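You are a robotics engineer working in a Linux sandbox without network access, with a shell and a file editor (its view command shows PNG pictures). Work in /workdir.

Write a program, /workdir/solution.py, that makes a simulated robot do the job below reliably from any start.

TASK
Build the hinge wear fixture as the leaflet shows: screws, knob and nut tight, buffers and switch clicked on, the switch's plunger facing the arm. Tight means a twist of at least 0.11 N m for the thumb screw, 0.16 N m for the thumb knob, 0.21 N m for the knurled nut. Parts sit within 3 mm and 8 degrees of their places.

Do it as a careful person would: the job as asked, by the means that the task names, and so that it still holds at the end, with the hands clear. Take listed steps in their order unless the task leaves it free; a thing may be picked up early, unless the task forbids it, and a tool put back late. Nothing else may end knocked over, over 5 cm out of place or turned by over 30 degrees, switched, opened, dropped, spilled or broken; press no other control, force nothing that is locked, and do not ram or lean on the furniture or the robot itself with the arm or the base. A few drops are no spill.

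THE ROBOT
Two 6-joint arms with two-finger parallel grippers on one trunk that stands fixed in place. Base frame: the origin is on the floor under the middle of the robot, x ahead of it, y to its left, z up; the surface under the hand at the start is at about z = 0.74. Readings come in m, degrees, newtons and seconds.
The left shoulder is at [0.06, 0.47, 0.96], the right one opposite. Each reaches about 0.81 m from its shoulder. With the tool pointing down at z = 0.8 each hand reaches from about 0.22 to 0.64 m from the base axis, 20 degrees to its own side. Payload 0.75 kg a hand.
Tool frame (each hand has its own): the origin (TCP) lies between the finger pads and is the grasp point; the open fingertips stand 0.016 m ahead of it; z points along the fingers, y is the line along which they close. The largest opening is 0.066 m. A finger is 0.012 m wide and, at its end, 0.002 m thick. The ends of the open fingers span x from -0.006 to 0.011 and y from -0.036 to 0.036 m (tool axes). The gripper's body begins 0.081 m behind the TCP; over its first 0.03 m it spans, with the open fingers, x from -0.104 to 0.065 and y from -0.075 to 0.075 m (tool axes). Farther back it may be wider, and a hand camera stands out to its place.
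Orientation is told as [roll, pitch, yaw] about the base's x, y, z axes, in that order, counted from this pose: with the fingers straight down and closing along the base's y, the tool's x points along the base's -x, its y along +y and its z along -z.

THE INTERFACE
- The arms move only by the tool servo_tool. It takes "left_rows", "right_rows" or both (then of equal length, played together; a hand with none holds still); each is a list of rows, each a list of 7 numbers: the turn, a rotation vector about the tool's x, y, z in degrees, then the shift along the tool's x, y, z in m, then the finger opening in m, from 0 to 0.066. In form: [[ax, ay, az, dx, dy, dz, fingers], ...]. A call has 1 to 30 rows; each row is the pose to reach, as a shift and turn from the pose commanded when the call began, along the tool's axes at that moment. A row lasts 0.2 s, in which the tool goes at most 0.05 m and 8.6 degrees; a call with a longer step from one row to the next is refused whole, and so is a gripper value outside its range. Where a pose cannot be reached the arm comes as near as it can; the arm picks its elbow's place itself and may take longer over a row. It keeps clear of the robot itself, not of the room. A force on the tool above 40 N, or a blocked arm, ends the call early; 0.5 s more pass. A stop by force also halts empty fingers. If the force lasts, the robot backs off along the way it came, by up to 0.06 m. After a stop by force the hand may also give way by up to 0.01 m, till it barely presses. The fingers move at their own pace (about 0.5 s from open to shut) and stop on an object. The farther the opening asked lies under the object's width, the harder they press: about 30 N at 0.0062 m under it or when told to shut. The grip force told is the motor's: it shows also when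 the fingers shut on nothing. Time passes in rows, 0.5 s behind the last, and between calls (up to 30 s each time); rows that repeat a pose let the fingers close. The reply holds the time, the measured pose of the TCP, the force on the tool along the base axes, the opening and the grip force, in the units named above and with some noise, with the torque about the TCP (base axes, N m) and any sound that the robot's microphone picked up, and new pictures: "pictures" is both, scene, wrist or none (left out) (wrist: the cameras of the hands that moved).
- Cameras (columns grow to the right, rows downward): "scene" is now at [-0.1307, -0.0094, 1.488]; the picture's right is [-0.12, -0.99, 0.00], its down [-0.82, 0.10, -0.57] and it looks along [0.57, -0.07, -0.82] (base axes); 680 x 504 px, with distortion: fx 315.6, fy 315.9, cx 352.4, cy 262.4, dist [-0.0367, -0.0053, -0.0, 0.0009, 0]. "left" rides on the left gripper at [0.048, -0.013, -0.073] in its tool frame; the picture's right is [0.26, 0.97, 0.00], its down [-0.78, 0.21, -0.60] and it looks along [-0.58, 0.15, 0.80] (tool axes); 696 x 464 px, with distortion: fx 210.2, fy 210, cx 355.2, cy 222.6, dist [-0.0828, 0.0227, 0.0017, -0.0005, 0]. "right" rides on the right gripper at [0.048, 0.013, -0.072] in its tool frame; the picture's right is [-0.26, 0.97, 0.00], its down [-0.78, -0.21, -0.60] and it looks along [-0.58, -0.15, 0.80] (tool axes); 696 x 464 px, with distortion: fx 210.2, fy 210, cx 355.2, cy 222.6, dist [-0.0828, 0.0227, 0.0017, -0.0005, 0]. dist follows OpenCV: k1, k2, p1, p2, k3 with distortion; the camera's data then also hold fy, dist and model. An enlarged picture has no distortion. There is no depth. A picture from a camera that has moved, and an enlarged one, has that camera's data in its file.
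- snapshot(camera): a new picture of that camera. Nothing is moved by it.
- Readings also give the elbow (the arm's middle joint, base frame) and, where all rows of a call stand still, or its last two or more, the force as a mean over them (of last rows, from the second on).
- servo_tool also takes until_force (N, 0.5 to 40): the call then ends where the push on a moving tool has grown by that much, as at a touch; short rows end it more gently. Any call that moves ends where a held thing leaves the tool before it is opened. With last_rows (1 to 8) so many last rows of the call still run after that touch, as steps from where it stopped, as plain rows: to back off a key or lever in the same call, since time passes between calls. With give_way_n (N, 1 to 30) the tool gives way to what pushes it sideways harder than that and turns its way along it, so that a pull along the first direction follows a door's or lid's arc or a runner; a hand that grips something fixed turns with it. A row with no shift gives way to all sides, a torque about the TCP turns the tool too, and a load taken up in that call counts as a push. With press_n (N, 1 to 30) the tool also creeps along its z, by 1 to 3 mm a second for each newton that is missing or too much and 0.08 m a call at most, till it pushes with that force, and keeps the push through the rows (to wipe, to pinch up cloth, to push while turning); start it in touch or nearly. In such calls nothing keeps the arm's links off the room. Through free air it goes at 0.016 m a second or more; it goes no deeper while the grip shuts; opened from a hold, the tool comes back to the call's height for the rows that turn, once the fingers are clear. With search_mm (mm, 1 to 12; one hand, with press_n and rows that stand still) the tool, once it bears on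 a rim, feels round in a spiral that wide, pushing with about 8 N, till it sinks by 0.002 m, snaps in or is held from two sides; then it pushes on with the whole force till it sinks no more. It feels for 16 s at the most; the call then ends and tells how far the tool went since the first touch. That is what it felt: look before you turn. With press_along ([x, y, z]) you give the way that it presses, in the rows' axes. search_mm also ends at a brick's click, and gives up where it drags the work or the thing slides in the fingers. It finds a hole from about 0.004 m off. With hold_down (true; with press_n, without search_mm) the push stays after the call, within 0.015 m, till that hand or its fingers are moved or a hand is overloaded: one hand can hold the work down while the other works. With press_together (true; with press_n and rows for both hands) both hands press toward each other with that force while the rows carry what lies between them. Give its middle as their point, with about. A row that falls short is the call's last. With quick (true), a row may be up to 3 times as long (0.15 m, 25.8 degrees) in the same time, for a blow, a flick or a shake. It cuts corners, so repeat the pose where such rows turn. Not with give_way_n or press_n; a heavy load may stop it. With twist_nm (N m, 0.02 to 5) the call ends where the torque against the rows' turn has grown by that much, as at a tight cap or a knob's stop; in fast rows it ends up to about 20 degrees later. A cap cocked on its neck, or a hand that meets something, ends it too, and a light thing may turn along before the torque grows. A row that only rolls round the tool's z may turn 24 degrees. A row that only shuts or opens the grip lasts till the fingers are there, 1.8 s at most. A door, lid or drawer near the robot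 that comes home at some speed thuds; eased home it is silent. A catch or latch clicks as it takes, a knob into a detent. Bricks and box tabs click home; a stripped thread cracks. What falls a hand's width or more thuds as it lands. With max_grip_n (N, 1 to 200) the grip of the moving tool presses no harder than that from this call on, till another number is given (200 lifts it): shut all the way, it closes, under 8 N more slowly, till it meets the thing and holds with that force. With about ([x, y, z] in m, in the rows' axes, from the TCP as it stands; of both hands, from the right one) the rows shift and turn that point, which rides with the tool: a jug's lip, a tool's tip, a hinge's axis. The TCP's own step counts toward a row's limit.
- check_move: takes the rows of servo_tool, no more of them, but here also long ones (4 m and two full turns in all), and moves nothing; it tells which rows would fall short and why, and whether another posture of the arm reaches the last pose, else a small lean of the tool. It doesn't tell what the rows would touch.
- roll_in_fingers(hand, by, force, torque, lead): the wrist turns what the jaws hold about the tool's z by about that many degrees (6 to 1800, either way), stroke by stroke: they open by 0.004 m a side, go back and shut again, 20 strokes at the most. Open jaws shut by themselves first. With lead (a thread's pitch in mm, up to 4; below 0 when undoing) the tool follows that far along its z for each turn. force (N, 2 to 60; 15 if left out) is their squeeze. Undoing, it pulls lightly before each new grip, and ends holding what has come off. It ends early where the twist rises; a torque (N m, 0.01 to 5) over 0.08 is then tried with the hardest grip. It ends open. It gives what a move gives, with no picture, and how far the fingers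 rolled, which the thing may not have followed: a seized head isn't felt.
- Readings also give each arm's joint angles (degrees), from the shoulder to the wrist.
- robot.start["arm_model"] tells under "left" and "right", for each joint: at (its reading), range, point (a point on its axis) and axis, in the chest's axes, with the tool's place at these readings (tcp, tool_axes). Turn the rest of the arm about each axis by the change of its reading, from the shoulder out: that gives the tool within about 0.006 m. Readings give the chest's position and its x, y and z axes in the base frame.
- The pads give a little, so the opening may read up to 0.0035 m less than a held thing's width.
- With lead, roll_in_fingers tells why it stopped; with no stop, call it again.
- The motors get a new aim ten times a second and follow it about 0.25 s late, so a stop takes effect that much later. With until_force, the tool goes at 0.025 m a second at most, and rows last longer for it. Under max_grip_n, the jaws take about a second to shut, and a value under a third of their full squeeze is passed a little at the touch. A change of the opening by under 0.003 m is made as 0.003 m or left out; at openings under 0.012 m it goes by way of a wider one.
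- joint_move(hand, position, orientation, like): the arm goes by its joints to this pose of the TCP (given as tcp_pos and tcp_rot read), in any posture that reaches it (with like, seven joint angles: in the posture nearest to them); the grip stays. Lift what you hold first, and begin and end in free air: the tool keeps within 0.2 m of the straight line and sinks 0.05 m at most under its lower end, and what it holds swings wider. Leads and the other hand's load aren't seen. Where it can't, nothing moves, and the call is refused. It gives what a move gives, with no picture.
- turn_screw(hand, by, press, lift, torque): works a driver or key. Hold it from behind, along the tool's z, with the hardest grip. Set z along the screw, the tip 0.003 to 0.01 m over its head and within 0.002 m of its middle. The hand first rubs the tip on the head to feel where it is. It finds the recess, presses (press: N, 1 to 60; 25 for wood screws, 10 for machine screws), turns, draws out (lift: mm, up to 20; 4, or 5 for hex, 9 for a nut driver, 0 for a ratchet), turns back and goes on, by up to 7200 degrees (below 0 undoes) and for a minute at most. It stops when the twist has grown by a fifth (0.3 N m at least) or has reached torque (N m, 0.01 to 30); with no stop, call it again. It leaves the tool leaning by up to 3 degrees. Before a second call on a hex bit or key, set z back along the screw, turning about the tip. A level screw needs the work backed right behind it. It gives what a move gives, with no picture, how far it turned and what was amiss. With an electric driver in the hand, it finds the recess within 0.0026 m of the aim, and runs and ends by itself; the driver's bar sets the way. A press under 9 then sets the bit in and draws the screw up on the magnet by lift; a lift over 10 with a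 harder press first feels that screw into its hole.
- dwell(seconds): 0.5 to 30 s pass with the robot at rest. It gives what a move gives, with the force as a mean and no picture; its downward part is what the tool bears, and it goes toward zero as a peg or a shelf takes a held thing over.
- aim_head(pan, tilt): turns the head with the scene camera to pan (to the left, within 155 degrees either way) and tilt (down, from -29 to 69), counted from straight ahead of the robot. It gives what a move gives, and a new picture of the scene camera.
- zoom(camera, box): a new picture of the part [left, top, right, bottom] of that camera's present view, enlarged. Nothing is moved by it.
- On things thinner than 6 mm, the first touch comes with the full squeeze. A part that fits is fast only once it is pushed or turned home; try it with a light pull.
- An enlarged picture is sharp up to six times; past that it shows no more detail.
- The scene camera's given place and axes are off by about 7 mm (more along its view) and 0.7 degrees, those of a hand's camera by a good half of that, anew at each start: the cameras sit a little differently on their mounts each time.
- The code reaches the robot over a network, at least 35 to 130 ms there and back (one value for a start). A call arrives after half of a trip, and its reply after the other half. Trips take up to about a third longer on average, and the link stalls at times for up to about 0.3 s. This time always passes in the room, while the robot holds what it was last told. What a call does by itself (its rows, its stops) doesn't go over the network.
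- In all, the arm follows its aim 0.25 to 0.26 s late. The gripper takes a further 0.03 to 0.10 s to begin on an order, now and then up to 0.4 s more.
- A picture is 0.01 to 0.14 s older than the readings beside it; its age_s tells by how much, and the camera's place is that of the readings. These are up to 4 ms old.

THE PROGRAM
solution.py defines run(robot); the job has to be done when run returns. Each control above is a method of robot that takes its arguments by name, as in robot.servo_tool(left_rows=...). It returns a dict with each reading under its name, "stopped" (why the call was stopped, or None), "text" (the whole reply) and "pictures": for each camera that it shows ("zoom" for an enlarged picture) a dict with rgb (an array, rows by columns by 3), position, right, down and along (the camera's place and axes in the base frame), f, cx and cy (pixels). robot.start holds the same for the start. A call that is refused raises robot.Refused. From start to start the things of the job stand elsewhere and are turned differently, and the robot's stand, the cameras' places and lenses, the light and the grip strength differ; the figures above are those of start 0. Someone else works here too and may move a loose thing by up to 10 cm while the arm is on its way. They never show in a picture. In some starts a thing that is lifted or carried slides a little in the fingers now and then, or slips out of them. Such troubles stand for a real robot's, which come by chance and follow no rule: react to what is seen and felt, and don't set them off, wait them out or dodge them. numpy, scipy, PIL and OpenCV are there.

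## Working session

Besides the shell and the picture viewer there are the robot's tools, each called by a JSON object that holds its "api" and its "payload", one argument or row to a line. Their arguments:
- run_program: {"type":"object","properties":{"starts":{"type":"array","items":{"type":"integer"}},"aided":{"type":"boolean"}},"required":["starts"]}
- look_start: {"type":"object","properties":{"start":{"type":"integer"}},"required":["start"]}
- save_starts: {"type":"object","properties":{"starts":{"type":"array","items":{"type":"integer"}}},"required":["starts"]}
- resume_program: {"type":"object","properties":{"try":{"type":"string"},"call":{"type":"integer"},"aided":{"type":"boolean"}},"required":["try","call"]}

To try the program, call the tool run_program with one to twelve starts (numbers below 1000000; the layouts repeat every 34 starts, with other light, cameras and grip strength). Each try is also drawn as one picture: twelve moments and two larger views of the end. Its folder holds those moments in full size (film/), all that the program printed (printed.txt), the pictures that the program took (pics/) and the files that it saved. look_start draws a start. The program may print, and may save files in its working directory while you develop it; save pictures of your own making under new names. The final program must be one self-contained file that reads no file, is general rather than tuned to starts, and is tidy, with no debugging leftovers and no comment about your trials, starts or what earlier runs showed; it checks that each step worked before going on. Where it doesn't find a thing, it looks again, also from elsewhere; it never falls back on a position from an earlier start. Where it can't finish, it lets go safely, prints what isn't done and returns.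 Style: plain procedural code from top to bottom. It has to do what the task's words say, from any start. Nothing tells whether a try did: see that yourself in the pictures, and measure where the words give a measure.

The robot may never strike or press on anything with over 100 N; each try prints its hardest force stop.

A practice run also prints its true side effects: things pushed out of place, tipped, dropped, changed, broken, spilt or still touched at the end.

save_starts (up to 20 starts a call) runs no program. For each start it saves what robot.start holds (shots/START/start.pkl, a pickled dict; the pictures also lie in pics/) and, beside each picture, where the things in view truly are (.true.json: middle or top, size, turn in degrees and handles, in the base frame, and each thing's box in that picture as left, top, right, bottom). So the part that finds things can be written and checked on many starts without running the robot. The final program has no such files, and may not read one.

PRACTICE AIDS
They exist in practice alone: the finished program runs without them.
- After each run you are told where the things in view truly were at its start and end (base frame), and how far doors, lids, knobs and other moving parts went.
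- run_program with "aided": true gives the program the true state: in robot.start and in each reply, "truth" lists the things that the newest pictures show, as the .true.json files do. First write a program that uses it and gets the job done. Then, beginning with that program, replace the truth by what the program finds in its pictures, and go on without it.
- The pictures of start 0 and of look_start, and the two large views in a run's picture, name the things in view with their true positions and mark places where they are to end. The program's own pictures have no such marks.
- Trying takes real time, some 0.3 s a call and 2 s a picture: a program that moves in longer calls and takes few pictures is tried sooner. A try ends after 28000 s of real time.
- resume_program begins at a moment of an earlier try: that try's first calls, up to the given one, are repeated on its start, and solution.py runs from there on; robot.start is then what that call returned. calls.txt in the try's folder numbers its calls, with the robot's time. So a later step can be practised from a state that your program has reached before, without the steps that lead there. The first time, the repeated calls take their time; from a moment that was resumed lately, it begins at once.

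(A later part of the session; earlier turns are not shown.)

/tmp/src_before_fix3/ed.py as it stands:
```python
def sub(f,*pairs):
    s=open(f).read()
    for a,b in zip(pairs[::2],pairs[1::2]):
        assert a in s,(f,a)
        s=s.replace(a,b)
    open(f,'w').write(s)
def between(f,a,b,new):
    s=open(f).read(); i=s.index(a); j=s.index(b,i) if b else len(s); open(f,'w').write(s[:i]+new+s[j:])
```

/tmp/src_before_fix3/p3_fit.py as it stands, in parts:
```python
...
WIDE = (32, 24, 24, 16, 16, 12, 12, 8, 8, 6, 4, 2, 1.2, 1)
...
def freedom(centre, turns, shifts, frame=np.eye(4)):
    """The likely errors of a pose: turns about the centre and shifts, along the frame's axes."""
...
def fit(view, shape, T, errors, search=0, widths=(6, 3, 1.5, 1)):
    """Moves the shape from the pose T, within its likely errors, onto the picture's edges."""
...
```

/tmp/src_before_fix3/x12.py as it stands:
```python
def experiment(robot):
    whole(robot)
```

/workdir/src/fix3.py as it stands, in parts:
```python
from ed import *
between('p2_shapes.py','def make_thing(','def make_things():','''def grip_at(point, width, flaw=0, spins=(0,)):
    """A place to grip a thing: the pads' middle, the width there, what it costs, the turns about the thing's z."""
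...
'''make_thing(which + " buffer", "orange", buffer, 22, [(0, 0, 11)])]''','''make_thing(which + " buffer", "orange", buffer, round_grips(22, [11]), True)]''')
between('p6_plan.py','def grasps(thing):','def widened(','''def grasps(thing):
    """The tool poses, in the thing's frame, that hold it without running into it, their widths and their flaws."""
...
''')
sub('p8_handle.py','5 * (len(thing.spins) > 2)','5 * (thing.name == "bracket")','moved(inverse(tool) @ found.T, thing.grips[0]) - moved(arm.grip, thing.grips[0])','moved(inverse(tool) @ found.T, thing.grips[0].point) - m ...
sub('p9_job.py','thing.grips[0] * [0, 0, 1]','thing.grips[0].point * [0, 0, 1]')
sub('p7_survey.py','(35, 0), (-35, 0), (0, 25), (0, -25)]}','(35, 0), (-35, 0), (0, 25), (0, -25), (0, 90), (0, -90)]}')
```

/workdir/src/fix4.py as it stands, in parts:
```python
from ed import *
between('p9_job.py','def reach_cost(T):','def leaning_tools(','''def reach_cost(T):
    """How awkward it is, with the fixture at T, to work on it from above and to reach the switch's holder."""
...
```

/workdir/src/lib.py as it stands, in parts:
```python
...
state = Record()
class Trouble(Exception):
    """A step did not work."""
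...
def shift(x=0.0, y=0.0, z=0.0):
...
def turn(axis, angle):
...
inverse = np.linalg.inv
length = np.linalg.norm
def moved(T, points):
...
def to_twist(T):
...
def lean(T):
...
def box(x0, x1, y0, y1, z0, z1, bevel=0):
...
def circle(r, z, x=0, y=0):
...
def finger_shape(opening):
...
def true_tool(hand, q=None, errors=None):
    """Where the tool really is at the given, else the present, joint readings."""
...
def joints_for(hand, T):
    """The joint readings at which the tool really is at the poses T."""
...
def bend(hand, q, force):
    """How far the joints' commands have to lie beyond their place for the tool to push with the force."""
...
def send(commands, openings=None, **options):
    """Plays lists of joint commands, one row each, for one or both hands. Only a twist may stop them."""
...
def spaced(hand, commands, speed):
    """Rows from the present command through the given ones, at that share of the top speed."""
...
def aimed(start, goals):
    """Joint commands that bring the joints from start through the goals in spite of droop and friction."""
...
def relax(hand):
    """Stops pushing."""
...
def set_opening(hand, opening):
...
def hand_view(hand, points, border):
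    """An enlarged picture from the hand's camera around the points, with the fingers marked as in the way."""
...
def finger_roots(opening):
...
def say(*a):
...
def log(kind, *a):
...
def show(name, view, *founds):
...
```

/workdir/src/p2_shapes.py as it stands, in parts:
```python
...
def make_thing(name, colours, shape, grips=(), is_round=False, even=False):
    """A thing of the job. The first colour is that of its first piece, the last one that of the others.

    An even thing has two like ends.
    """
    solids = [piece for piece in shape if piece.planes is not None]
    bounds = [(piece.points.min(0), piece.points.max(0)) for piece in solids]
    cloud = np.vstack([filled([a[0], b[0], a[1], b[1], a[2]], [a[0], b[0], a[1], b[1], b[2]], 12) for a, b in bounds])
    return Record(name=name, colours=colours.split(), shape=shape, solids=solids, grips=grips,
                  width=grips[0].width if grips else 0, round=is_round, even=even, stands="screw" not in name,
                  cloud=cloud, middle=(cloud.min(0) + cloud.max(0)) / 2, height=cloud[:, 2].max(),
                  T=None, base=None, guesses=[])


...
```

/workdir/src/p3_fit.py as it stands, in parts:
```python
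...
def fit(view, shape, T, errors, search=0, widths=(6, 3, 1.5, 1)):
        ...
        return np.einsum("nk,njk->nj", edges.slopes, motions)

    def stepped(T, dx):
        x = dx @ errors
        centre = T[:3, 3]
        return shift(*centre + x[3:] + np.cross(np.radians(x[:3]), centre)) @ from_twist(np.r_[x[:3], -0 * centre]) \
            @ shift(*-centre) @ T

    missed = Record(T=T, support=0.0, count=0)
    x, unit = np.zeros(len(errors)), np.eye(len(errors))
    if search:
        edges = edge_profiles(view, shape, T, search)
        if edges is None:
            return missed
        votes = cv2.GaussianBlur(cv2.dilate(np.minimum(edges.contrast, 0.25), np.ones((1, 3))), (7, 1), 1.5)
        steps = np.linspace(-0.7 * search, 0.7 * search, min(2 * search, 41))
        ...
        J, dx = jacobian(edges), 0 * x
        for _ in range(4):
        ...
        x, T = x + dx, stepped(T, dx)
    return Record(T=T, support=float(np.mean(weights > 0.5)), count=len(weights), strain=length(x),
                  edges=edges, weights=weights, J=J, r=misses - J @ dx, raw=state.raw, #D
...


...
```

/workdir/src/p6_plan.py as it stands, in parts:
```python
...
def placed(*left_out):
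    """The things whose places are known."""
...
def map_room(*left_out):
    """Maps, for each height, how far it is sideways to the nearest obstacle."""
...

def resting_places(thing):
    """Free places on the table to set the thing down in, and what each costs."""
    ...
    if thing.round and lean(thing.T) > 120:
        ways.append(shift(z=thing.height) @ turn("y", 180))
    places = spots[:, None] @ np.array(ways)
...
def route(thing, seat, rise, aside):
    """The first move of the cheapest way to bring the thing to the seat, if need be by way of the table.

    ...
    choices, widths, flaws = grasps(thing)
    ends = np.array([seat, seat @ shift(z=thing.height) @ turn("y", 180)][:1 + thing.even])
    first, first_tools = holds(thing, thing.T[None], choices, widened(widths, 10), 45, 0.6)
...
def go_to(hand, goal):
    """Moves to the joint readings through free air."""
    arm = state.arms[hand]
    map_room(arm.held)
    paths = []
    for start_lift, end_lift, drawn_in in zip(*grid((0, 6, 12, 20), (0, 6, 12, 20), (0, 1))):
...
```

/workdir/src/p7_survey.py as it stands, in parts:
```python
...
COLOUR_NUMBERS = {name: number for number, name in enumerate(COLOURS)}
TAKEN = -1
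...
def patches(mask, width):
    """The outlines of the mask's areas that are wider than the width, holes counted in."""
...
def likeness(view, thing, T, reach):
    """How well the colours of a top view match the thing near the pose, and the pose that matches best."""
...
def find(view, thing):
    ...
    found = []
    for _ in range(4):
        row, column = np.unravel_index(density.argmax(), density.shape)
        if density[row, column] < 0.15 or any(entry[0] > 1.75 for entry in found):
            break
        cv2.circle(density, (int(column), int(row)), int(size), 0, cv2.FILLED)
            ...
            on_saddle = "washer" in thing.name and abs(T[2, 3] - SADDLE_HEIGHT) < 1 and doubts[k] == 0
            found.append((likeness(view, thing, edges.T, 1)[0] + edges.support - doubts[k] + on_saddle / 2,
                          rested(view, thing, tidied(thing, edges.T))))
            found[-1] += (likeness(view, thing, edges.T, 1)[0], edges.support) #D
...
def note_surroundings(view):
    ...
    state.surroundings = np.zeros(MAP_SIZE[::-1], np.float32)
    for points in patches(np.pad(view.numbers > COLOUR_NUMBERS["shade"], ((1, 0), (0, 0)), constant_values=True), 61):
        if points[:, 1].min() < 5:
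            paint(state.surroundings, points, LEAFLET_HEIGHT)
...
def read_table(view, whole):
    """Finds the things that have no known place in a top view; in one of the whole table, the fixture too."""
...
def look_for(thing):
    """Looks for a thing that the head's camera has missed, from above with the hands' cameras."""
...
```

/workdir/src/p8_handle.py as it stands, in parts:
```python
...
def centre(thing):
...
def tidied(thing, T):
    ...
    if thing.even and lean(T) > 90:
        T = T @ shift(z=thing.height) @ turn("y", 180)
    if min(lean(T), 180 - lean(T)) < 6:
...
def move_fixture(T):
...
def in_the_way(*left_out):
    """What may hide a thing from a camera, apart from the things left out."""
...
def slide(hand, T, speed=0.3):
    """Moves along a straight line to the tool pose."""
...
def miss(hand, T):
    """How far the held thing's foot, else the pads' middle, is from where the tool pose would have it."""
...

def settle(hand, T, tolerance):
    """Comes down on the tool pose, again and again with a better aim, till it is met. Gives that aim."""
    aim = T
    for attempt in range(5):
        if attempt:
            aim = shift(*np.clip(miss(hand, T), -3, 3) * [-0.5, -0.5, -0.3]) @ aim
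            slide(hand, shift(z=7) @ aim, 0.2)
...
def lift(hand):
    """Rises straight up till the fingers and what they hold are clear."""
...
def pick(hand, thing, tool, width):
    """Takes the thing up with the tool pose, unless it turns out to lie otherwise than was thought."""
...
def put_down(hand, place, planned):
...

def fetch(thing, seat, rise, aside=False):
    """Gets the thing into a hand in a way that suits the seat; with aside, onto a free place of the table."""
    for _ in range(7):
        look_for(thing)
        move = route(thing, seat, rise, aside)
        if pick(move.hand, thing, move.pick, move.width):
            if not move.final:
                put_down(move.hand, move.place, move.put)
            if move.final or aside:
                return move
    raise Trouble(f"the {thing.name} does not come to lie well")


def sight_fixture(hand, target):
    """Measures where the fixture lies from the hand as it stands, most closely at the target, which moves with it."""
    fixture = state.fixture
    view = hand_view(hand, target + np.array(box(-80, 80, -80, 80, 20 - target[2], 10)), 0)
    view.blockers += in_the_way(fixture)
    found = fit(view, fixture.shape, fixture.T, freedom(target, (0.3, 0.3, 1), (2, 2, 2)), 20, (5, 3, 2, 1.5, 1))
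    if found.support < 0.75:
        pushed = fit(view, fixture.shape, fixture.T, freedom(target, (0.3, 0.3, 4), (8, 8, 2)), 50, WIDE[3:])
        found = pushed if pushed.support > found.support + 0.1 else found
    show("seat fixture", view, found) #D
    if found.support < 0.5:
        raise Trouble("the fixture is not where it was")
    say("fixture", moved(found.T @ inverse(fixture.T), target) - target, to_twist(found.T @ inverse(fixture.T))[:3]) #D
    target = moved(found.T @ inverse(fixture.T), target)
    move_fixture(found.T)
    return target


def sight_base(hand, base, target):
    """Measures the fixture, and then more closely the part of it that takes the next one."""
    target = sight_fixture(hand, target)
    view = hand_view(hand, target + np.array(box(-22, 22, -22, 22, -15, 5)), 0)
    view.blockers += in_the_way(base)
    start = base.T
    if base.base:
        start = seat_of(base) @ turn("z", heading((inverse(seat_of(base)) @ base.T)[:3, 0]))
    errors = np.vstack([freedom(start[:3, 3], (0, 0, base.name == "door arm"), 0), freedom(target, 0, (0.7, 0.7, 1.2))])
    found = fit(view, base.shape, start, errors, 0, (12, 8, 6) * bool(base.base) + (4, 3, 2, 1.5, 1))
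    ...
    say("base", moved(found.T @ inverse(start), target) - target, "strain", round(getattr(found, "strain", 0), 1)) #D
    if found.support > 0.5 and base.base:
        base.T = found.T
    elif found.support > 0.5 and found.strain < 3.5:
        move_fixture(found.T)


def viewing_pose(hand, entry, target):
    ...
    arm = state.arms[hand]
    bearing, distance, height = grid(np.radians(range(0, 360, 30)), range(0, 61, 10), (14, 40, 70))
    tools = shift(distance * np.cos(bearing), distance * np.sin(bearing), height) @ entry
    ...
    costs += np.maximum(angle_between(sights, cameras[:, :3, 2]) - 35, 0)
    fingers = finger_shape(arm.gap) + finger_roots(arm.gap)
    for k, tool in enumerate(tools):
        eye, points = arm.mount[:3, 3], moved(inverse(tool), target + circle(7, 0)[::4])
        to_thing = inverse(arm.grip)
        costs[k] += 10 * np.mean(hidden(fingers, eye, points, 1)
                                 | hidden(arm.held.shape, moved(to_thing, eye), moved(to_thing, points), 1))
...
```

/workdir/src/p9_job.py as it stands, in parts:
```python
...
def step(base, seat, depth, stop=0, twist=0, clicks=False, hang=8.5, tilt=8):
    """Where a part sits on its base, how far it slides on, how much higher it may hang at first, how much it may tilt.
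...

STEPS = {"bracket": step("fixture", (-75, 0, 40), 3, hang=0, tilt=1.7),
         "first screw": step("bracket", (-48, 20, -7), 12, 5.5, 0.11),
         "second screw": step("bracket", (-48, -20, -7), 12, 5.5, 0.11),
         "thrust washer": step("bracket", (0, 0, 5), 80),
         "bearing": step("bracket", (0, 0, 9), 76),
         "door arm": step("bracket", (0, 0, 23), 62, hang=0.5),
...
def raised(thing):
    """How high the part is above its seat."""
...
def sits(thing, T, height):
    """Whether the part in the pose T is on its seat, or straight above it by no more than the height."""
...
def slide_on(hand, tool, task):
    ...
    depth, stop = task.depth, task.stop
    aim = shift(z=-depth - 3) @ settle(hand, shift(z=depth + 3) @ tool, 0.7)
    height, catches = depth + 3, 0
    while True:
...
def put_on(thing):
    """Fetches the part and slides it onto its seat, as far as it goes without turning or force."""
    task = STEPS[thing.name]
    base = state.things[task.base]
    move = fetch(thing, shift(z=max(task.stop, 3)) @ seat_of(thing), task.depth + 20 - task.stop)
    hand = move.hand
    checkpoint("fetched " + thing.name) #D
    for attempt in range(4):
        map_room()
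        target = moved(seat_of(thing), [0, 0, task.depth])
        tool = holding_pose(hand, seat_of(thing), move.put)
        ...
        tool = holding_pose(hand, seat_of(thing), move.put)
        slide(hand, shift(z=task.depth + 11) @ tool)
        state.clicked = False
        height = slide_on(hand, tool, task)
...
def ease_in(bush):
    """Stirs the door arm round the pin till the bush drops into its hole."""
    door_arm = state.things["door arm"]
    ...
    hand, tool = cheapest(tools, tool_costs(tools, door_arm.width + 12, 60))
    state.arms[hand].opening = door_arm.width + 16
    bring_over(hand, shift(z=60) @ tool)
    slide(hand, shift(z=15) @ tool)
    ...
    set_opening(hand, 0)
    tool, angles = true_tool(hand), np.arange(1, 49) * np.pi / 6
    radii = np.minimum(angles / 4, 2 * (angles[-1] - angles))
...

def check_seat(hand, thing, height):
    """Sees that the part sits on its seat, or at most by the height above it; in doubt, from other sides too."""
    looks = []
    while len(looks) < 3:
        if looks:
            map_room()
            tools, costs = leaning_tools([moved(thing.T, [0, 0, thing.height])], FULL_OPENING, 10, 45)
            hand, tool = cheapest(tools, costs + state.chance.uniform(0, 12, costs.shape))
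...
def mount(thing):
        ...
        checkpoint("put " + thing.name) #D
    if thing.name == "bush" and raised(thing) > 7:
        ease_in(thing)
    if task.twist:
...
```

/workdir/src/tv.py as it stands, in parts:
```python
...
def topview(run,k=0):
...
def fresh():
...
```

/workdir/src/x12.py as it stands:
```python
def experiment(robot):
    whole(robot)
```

View /tmp/m.png

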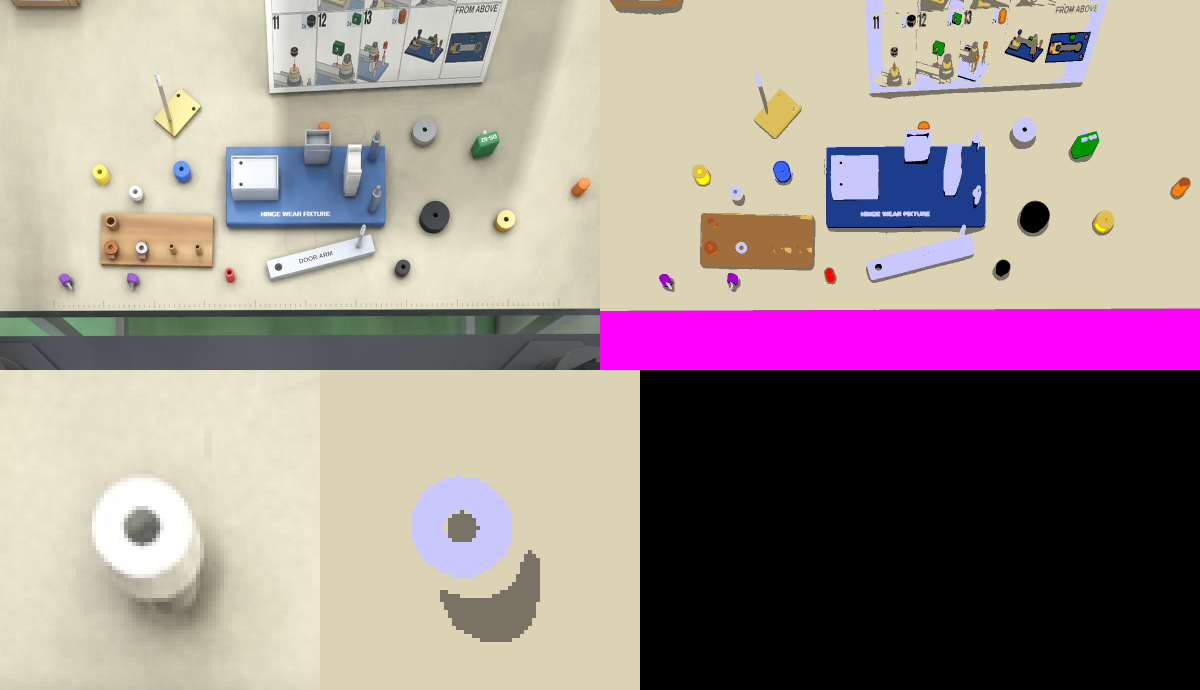

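```bash
cd /workdir/src; cat > fix5.py <<'EOF'
from ed import *
# survey
sub('p7_survey.py','''    for points in patches(np.pad(view.numbers > COLOUR_NUMBERS["shade"], ((1, 0), (0, 0)), constant_values=True), 61):
''','''    lines = cv2.morphologyEx(np.log(view.layers[..., 0] + 8), cv2.MORPH_GRADIENT, np.ones((3, 3))) > 0.15
    lines &= cv2.dilate(np.uint8(view.numbers == TAKEN), np.ones((15, 15))) == 0
    marked = lines | (view.numbers > COLOUR_NUMBERS["shade"])
    for points in patches(np.pad(marked, ((1, 0), (0, 0)), constant_values=True), 61):
''','''    for _ in range(4):
        row, column = np.unravel_index(density.argmax(), density.shape)
        if density[row, column] < 0.15 or any(entry[0] > 1.75 for entry in found):
''','''    for enough in (1.75, 1.75, 1.75, 1.75, 1.3, 1.3, 1.3, 1.3):
        row, column = np.unravel_index(density.argmax(), density.shape)
        if density[row, column] < 0.15 or any(entry[0] > enough for entry in found):
''','''            found.append((likeness(view, thing, edges.T, 1)[0] + edges.support - doubts[k] + on_saddle / 2,
''','''            in_vain = sum(length(moved(T, thing.middle)[:2] - place[:2]) < 20 for place in thing.sought_at)
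            found.append((likeness(view, thing, edges.T, 1)[0] + edges.support - doubts[k] + on_saddle / 2 - in_vain / 5,
''')
sub('p2_shapes.py','T=None, base=None, guesses=[])','T=None, base=None, guesses=[], sought_at=[])')
# fit strength
sub('p3_fit.py','missed = Record(T=T, support=0.0, count=0)','missed = Record(T=T, support=0.0, strength=0.0, count=0)',
 'support=float(np.mean(weights > 0.5)), count=len(weights), strain=length(x),','support=np.mean(weights > 0.5), strength=weights.mean(), count=len(weights), strain=length(x),')
between('p8_handle.py','def fetch(','def sight_base(','''def fetch(thing, seat, rise, aside=False):
    """Gets the thing into a hand in a way that suits the seat; with aside, onto a free place of the table."""
    for _ in range(7):
        look_for(thing)
        thing.sought_at.append(centre(thing))
        move = route(thing, seat, rise, aside)
        if pick(move.hand, thing, move.pick, move.width):
            thing.sought_at = []
            if thing.even and lean(move.place) > 135:
                state.arms[move.hand].grip = state.arms[move.hand].grip @ upside_down(thing)
            if not move.final:
                put_down(move.hand, move.place, move.put)
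            if move.final or aside:
                return move
    raise Trouble(f"the {thing.name} does not come to lie well")


def sight_fixture(hand, target):
    """Measures where the fixture lies from the hand as it stands, most closely at the target, which moves with it."""
    fixture = state.fixture
    view = hand_view(hand, target + np.array(box(-80, 80, -80, 80, 20 - target[2], 10)), 0)
    view.blockers += in_the_way(fixture)
    errors = freedom(target, (0.3, 0.3, 1), (2, 2, 2))
    found = fit(view, fixture.shape, fixture.T, errors, 20, (5, 3, 2, 1.5, 1))
    others = []
    if found.support < 0.99:
        starts = shift(*np.vstack([circle(4.5, 0)[::4], circle(9, 0)[::4]]).T) @ fixture.T
        others += [fit(view, fixture.shape, T, errors, 0, (5, 3, 2, 1)) for T in starts]
    if found.support < 0.75:
        others.append(fit(view, fixture.shape, fixture.T, freedom(target, (0.3, 0.3, 4), (8, 8, 2)), 50, WIDE[3:]))
    for other in others:
        found = other if other.strength > found.strength + 0.015 + 1 / (other.count + 1) else found
    show("seat fixture", view, found) #D
    if found.support < 0.5:
        raise Trouble("the fixture is not where it was")
    say("fixture", moved(found.T @ inverse(fixture.T), target) - target, to_twist(found.T @ inverse(fixture.T))[:3]) #D
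    target = moved(found.T @ inverse(fixture.T), target)
    move_fixture(found.T)
    return target


''')
sub('p8_handle.py','T = T @ shift(z=thing.height) @ turn("y", 180)','T = T @ upside_down(thing)')
sub('p6_plan.py','ways.append(shift(z=thing.height) @ turn("y", 180))','ways.append(upside_down(thing))',
 'ends = np.array([seat, seat @ shift(z=thing.height) @ turn("y", 180)][:1 + thing.even])','ends = np.array([seat, seat @ upside_down(thing)][:1 + thing.even])',
 'def resting_places(thing):','''def upside_down(thing):
    return shift(z=thing.height) @ turn("y", 180)


def resting_places(thing):''')
# sag
sub('p8_handle.py','''    """Comes down on the tool pose, again and again with a better aim, till it is met. Gives that aim."""
    aim = T
''','''    """Comes down on the tool pose, again and again with a better aim, till it is met. Gives that aim."""
    aim = shift(z=sag) @ T
''','def settle(hand, T, tolerance):','def settle(hand, T, tolerance, sag=0):','[-0.5, -0.5, -0.3]','[-0.5, -0.5, -0.4]')
sub('p9_job.py','''    aim = shift(z=-depth - 3) @ settle(hand, shift(z=depth + 3) @ tool, 0.7)
''','''    slide(hand, shift(z=depth + 11) @ tool)
    sag = max(depth + 11 - miss(hand, tool)[2], 0)
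    aim = shift(z=-depth - 3) @ settle(hand, shift(z=depth + 3) @ tool, 0.7, sag)
''','''        slide(hand, shift(z=task.depth + 11) @ tool)
''','','step("fixture", (-75, 0, 40), 3, hang=0, tilt=1.7)','step("fixture", (-75, 0, 40), 4.5, hang=0, tilt=1.6)')
between('p9_job.py','    tool, angles = true_tool(hand), np.arange(1, 49)','def check_seat(','''    tool = true_tool(hand)
    hole, places = moved(inverse(tool), door_arm.T[:3, 3]), []
    for angle in np.radians(state.chance.uniform(0, 360) + 157.5 * np.arange(12)):
        way = np.array([np.cos(angle), np.sin(angle), 0])
        goal = joints_for(hand, shift(*6 * way + [0, 0, 1]) @ tool)
        rows = spaced(hand, aimed(arm.q, [goal]) + bend(hand, goal, 2 * way), 0.05)
        send({hand: rows + rows[-1:]})
        places.append(moved(true_tool(hand), hole)[:2])
        say("stir", places[-1] - door_arm.T[:2, 3], state.reply[hand + "_force"]) #D
        if len(places) > 2 and length(np.diff(places[-3:], axis=0), axis=1).max() < 3:
            break
    relax(hand)
    set_opening(hand, door_arm.width + 12)
    lift(hand)
    check_seat(hand, bush, STEPS["bush"].hang)


''')
sub('p9_job.py','''    """Stirs the door arm round the pin till the bush drops into its hole."""''','''    """Works the door arm to and fro across the pin till the bush has dropped into its hole and holds it."""''',
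'''    state.arms[hand].opening = door_arm.width + 16
''','''    arm = state.arms[hand]
    arm.opening = door_arm.width + 16
''','''    if thing.name == "bush" and raised(thing) > 7:
''','''    if thing.name == "bush" and raised(thing) > 6:
''','''    task = STEPS[thing.name]
    if not thing.base or not sits(thing, thing.T, task.hang):
''','''    task = STEPS[thing.name]
    if thing.name == "first screw" and state.setbacks and not thing.base:
        bracket = state.things["bracket"]
        if bracket.base and sits(bracket, bracket.T, 0):
            check_seat(None, bracket, 0)
        mount(bracket)
    if not thing.base or not sits(thing, thing.T, task.hang):
''','''        if looks:
            map_room()
''','''        if looks or not hand:
            map_room()
''','''    """Sees that the part sits on its seat, or at most by the height above it; in doubt, from other sides too."""
''','''    """Sees that the part sits on its seat, or at most by the height above it.

    The first look is from where the hand is, if one is given; in doubt, it looks from other sides too.
    """
''')
EOF
python fix5.py && python build.py x12.py && cat > /tmp/b2.py <<'EOF'
from tv import *
import sys
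ims=[]
for run,k in [(a.split(':')[0],int(a.split(':')[1])) for a in sys.argv[2:]]:
    fresh(); v=topview(run,k); t0=time.time(); read_table(v,True); R=dict(state.report)
    print(run,k,round(time.time()-t0),'missing',[t.name for t in state.things.values() if t.T is None],'weak',[(t.name,R[t.name][0,0].round(2).item(),centre(t).round()) for t in placed() if R[t.name][0,0]<1.3],flush=True)
    im=v.rgb.copy(); im[cv2.morphologyEx(np.uint8(state.surroundings>0),cv2.MORPH_GRADIENT,np.ones((7,7)))>0]=(255,0,255)
    ims.append(cv2.resize(im[:420,100:1400],None,fx=.3,fy=.3,interpolation=cv2.INTER_AREA))
Image.fromarray(np.vstack(ims)).save(sys.argv[1])
EOF
export PYTHONPATH=$PYTHONPATH:/workdir/src; (python /tmp/b2.py /tmp/a1.png 036_start9:0 036_start9:4 036_start1:0 036_start4:0 036_start12:0 034_start13:0 034_start2:0 > /tmp/o1 2>&1 & python /tmp/b2.py /tmp/a2.png 036_start6:0 036_start5:0 036_start0:0 036_start17:0 034_start18:0 034_start7:0 036_start1:2 > /tmp/o2 2>&1; wait); cat /tmp/o1 /tmp/o2; python -c "
from PIL import Image; import numpy as np
Image.fromarray(np.hstack([np.array(Image.open(f'/tmp/a{i}.png')) for i in (1,2)])).save('/tmp/m.png')"
```

```text
036_start9 0 24 missing [] weak [('second buffer', 1.2, array([608., -84.,  11.]))]
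036_start9 4 32 missing [] weak []
036_start1 0 26 missing [] weak []
036_start4 0 25 missing [] weak []
036_start12 0 27 missing [] weak []
034_start13 0 23 missing [] weak []
034_start2 0 21 missing [] weak []
036_start6 0 21 missing [] weak []
036_start5 0 23 missing [] weak []
036_start0 0 24 missing [] weak []
036_start17 0 21 missing [] weak []
034_start18 0 27 missing [] weak []
034_start7 0 22 missing [] weak []
036_start1 2 20 missing [] weak []
```

View /tmp/m.png

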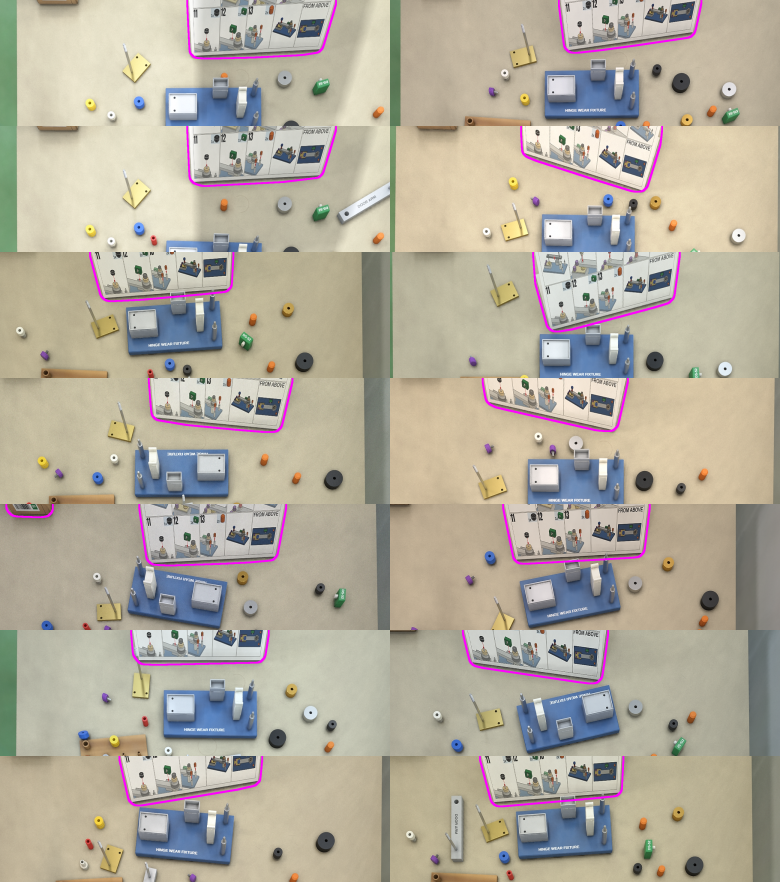

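```bash
cd /workdir; for s in 0 9 17 5; do echo == $s; grep -B7 "SETBACK" runs/036_start$s/say.txt | grep -v "TEXT\|checkpoint\|settle" | sed 's/^\[\([0-9]*\)|[0-9s]*\] /\1 /; s/  */ /g' | awk '/SETBACK/{print; n++; if(n>='$([ $s = 5 ] && echo 3 || echo 1)')exit; next} {printf "%s | ", substr($0,1,110)}'; done; python vw.py 036_start0 1 0.6 24; cp /tmp/m.png /tmp/a1.png; python vw.py 036_start9 1 0.6 24; cp /tmp/m.png /tmp/a2.png; python vw.py 036_start17 4 0.3 55,57,59,61; python -c "
from PIL import Image; import numpy as np
a=np.hstack([np.array(Image.open(f'/tmp/a{i}.png')) for i in (1,2)]); b=np.array(Image.open('/tmp/m.png')); w=min(a.shape[1],b.shape[1]); Image.fromarray(np.vstack([a[:,:w],b[:,:w]])).save('/tmp/m.png')"
```

```text
== 0
59 view 22 59 calibration 0.92/642 | 60 scene 0.9775784753363229 [ -0.31 0.48 0.19 -13.13 -4.37 10.31] | 69 view 23 table; missing [] weak [] odd [] | 69 goal [ 0. 0. -90. 440. 0. 0.] 0.04516758269619921 now [ -0. 0. -89.81 509.95 2.54 0. ] 204.19198551520404 | 69 route door arm right [320. 105. 0.] tilt 10.0 10.0 grip [90. 0. 8.] costs [0.08 0.06 8.93] | 71 view 24 71 spot door arm 0.35/423 | 71 SETBACK the door arm is not where it was
== 9
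60 view 22 60 calibration 0.96/470 | 61 scene 0.956140350877193 [ 0.18 0.15 -0.52 12.96 0.02 -5.57] | 70 view 23 table; missing [] weak [('second buffer', np.float64(1.19)), ('bush', np.float64(0.97))] odd [('sec | 70 goal [ 0. 0. -90. 410. -50. 0.] 0.00516262202412726 now [ 0. -0. -90.33 505.3 -54. -0. ] 199.70835782624016 | 70 route door arm left [600. 445. 0.] tilt 30.0 30.0 grip [90. 0. 8.] costs [1.08 0.56 8.64] | 72 view 24 72 spot door arm 0.55/439 | 72 SETBACK the door arm is not where it was
== 17
248 fixture [-0.13 0.02 0.32] [-0.33 -0.07 0.03] | 249 view 59 249 check first screw 0.62/164 | 249 check first screw [ 0.18 -0.07 0.13 1.42 -2.65 2.7 ] | 252 view 60 252 seat fixture 0.99/299 | 252 fixture [ 0.22 -0.12 -0.53] [-0.17 0.02 0.02] | 253 view 61 253 check first screw 0.47/171 | 253 check first screw [ 1.02 0.04 -0.11 0.59 -1.88 10.31] | 253 SETBACK the first screw does not sit on its seat
== 5
158 spot [-0.09 0.02 -0.29] [ 0. 0. -0.01] at [537.34 242.67 42.61] 0.0 | 163 view 40 163 hold bracket 0.96/432 | 163 hold gap 7.1 turn [-0.03 -0.61 -0.31] shift [ 0.3 0.08 -0.48] | 163 lookout 50 14 from vertical 30.0 cost 5.6 | 164 STOPPED stopped in row 3 (left hand): the held thing left the tool; the commanded pose is now the measured | 165 SETBACK stopped in row 3 (left hand): the held thing left the tool; the commanded pose is now the measured one
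-- | 388 hold gap 17.4 turn [ 0.11 -0.55 0.47] shift [-0.03 0.01 -0.64] | 388 lookout 20 40 from vertical 20.0 cost 4.8 | 391 slipped? 0.6 0.61 | 391 view 72 391 hold second screw 0.60/154 | 391 hold gap 17.4 turn [-0.12 0.73 -0.6 ] shift [ 0.38 -0. -0.24] | 392 view 73 392 seat fixture 0.00/0 | 392 SETBACK the fixture is not where it was
-- | 901 view 145 901 spot black disc 0.99/435 | 901 spot [-0.25 -0.15 -0.44] [0. 0. 0.] at [ 399.5 -220.92 5.56] 0.0 | 903 view 146 903 spot black disc 0.98/568 | 903 spot [ 0.19 0.06 -0.5 ] [ 0. 0. -0.] at [ 399.68 -220.86 5.07] 0.0 | 909 STOPPED stopped in row 6 (right hand): the held thing left the tool; the commanded pose is now the measure | 910 SETBACK stopped in row 6 (right hand): the held thing left the tool; the commanded pose is now the measured one
```

View /tmp/m.png

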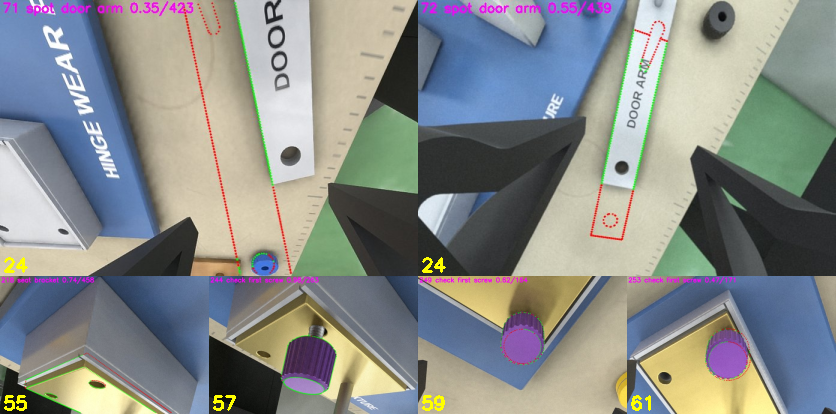

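```bash
cd /workdir; python vw.py 036_start5 3 0.6 71,72,73; awk -F'[[|]' '$2>=376 && $2<=392' runs/036_start5/say.txt | grep "route\|lookout\|TEXT" | cut -c1-200; awk -F'[[|]' '$2>=205 && $2<=246' runs/036_start17/say.txt | grep -v "view\|TEXT" | sed 's/^\[[0-9|s]*\] //; s/  */ /g' | tr '\n' '|' | cut -c1-1500
```

```text
[388|1215s] lookout 20 40 from vertical 20.0 cost 4.8
spot [ 1.42 -0.33 0.28] [-0.05 -0.03 -1.55] at [622.23 321.18 10.28] 90.0|spot [ 0.23 -0.07 -0.25] [0.01 0. 0.1 ] at [622.47 321.11 10.03] 90.0|settle [ 0.07 -0.97 1.3 ]|hold gap 17.4 turn [-0.06 -0.26 0.36] shift [-0.12 0.01 -0.48]|checkpoint fetched first screw 212|lookout 0 14 from vertical 68.0 cost 7.4| slipped? 0.76 0.76|hold gap 17.4 turn [-0.01 -0.04 -0.03] shift [ 0.04 0.01 -0.07]|fixture [ 0.14 -0.16 -0.04] [ 0.14 -0.03 -0.1 ]|base [3.83 1.86 1.13] strain 6.2|settle [0.11 0.5 1.8 ]|settle [-0.21 0.49 -0.11]| down 7 [ 0.94 -0.55 10.45] [-14.0, 6.5, 8.6]| down 1.5 [ 1.05 -0.78 10.45] [0.5, 0.3, 11.7]| down 5.4 [ 0.85 0.58 10.4 ] [-13.5, 7.7, 9.3]| down 5.4 [-0.12 -0.86 10.45] [-7.9, 5.0, 8.3]| down 5.5 [ 0.17 -0.18 10.42] [-13.7, 6.9, 9.6]| down 5.4 [-1.43 0.74 10.41] [-0.3, 0.7, 8.7]| down 5.4 [ 1.79 -1.41 10.28] [-14.2, 8.1, 10.1]| down 5.3 [-0.43 1.03 10.46] [-10.7, 6.1, 8.2]| down 5.5 [-2.15 -1.03 6.68] [-10.0, 4.8, 4.1]|checkpoint on first screw 239|fixture [ 0.05 0.06 -0.22] [ 0. 0.06 -0.04]|check first screw [-0.09 0.1 0.09 1.74 -3.3 4.88]|
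```

View /tmp/m.png

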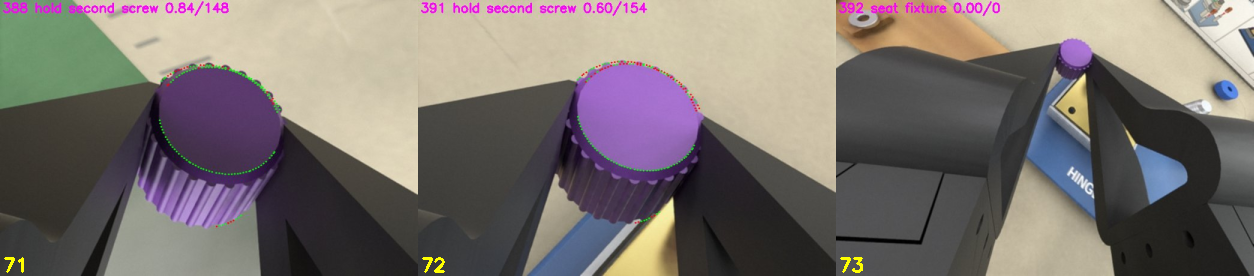

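```bash
cd /workdir; grep -h -A1 "view.*seat \(door arm\|bracket\)" runs/03[46]*/say.txt | grep -v "^--" | paste - - | awk '{n=($6=="door")?"door":"bracket"; print n, $NF}' | sort -k1,1 -k2,2n | awk '{a[$1]=a[$1]" "$2} END{for(k in a){n=split(a[k],v," "); print k,n,"median",v[int(n/2)],"top",v[n-7],v[n-6],v[n-5],v[n-4],v[n-3],v[n-2],v[n-1],v[n]}}'
cd src; python - <<'EOF'
from ed import *
sub('p8_handle.py','''    if found.support < 0.5:
        raise Trouble("the fixture is not where it was")
''','''    if found.count < 20:
        return target
    if found.support < 0.5:
        raise Trouble("the fixture is not where it was")
''','''    if found.support > 0.5 and base.base:
        base.T = found.T
    elif found.support > 0.5 and found.strain < 3.5:
        move_fixture(found.T)
''','''    sound = found.support > 0.5 and found.strain < 3.5
    if base.base:
        base.T = found.T if sound else start
    elif sound:
        move_fixture(found.T)
''','''        eye, points = arm.mount[:3, 3], moved(inverse(tool), target + circle(7, 0)[::4])
''','''        eye, points = arm.mount[:3, 3], moved(inverse(tool), around)
''','''    fingers = finger_shape(arm.gap) + finger_roots(arm.gap)
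    for k, tool''','''    fingers = finger_shape(arm.gap) + finger_roots(arm.gap)
    around = target + np.vstack([circle(7, 0)[::2], circle(35, -10)[::2]])
    for k, tool''','costs[k] += 10 * np.mean(hidden','costs[k] += 20 * np.mean(hidden','range(0, 61, 10), (14, 40, 70))','range(0, 71, 10), (14, 40, 70))')
EOF
python build.py x12.py
```

```text
bracket 119 median 1.1 top 2.7 2.9 3.0 3.3 3.6 4.9 6.1 6.2
door 24 median 2.1 top 2.6 2.6 2.6 2.7 2.9 3.0 3.1 4.0
```

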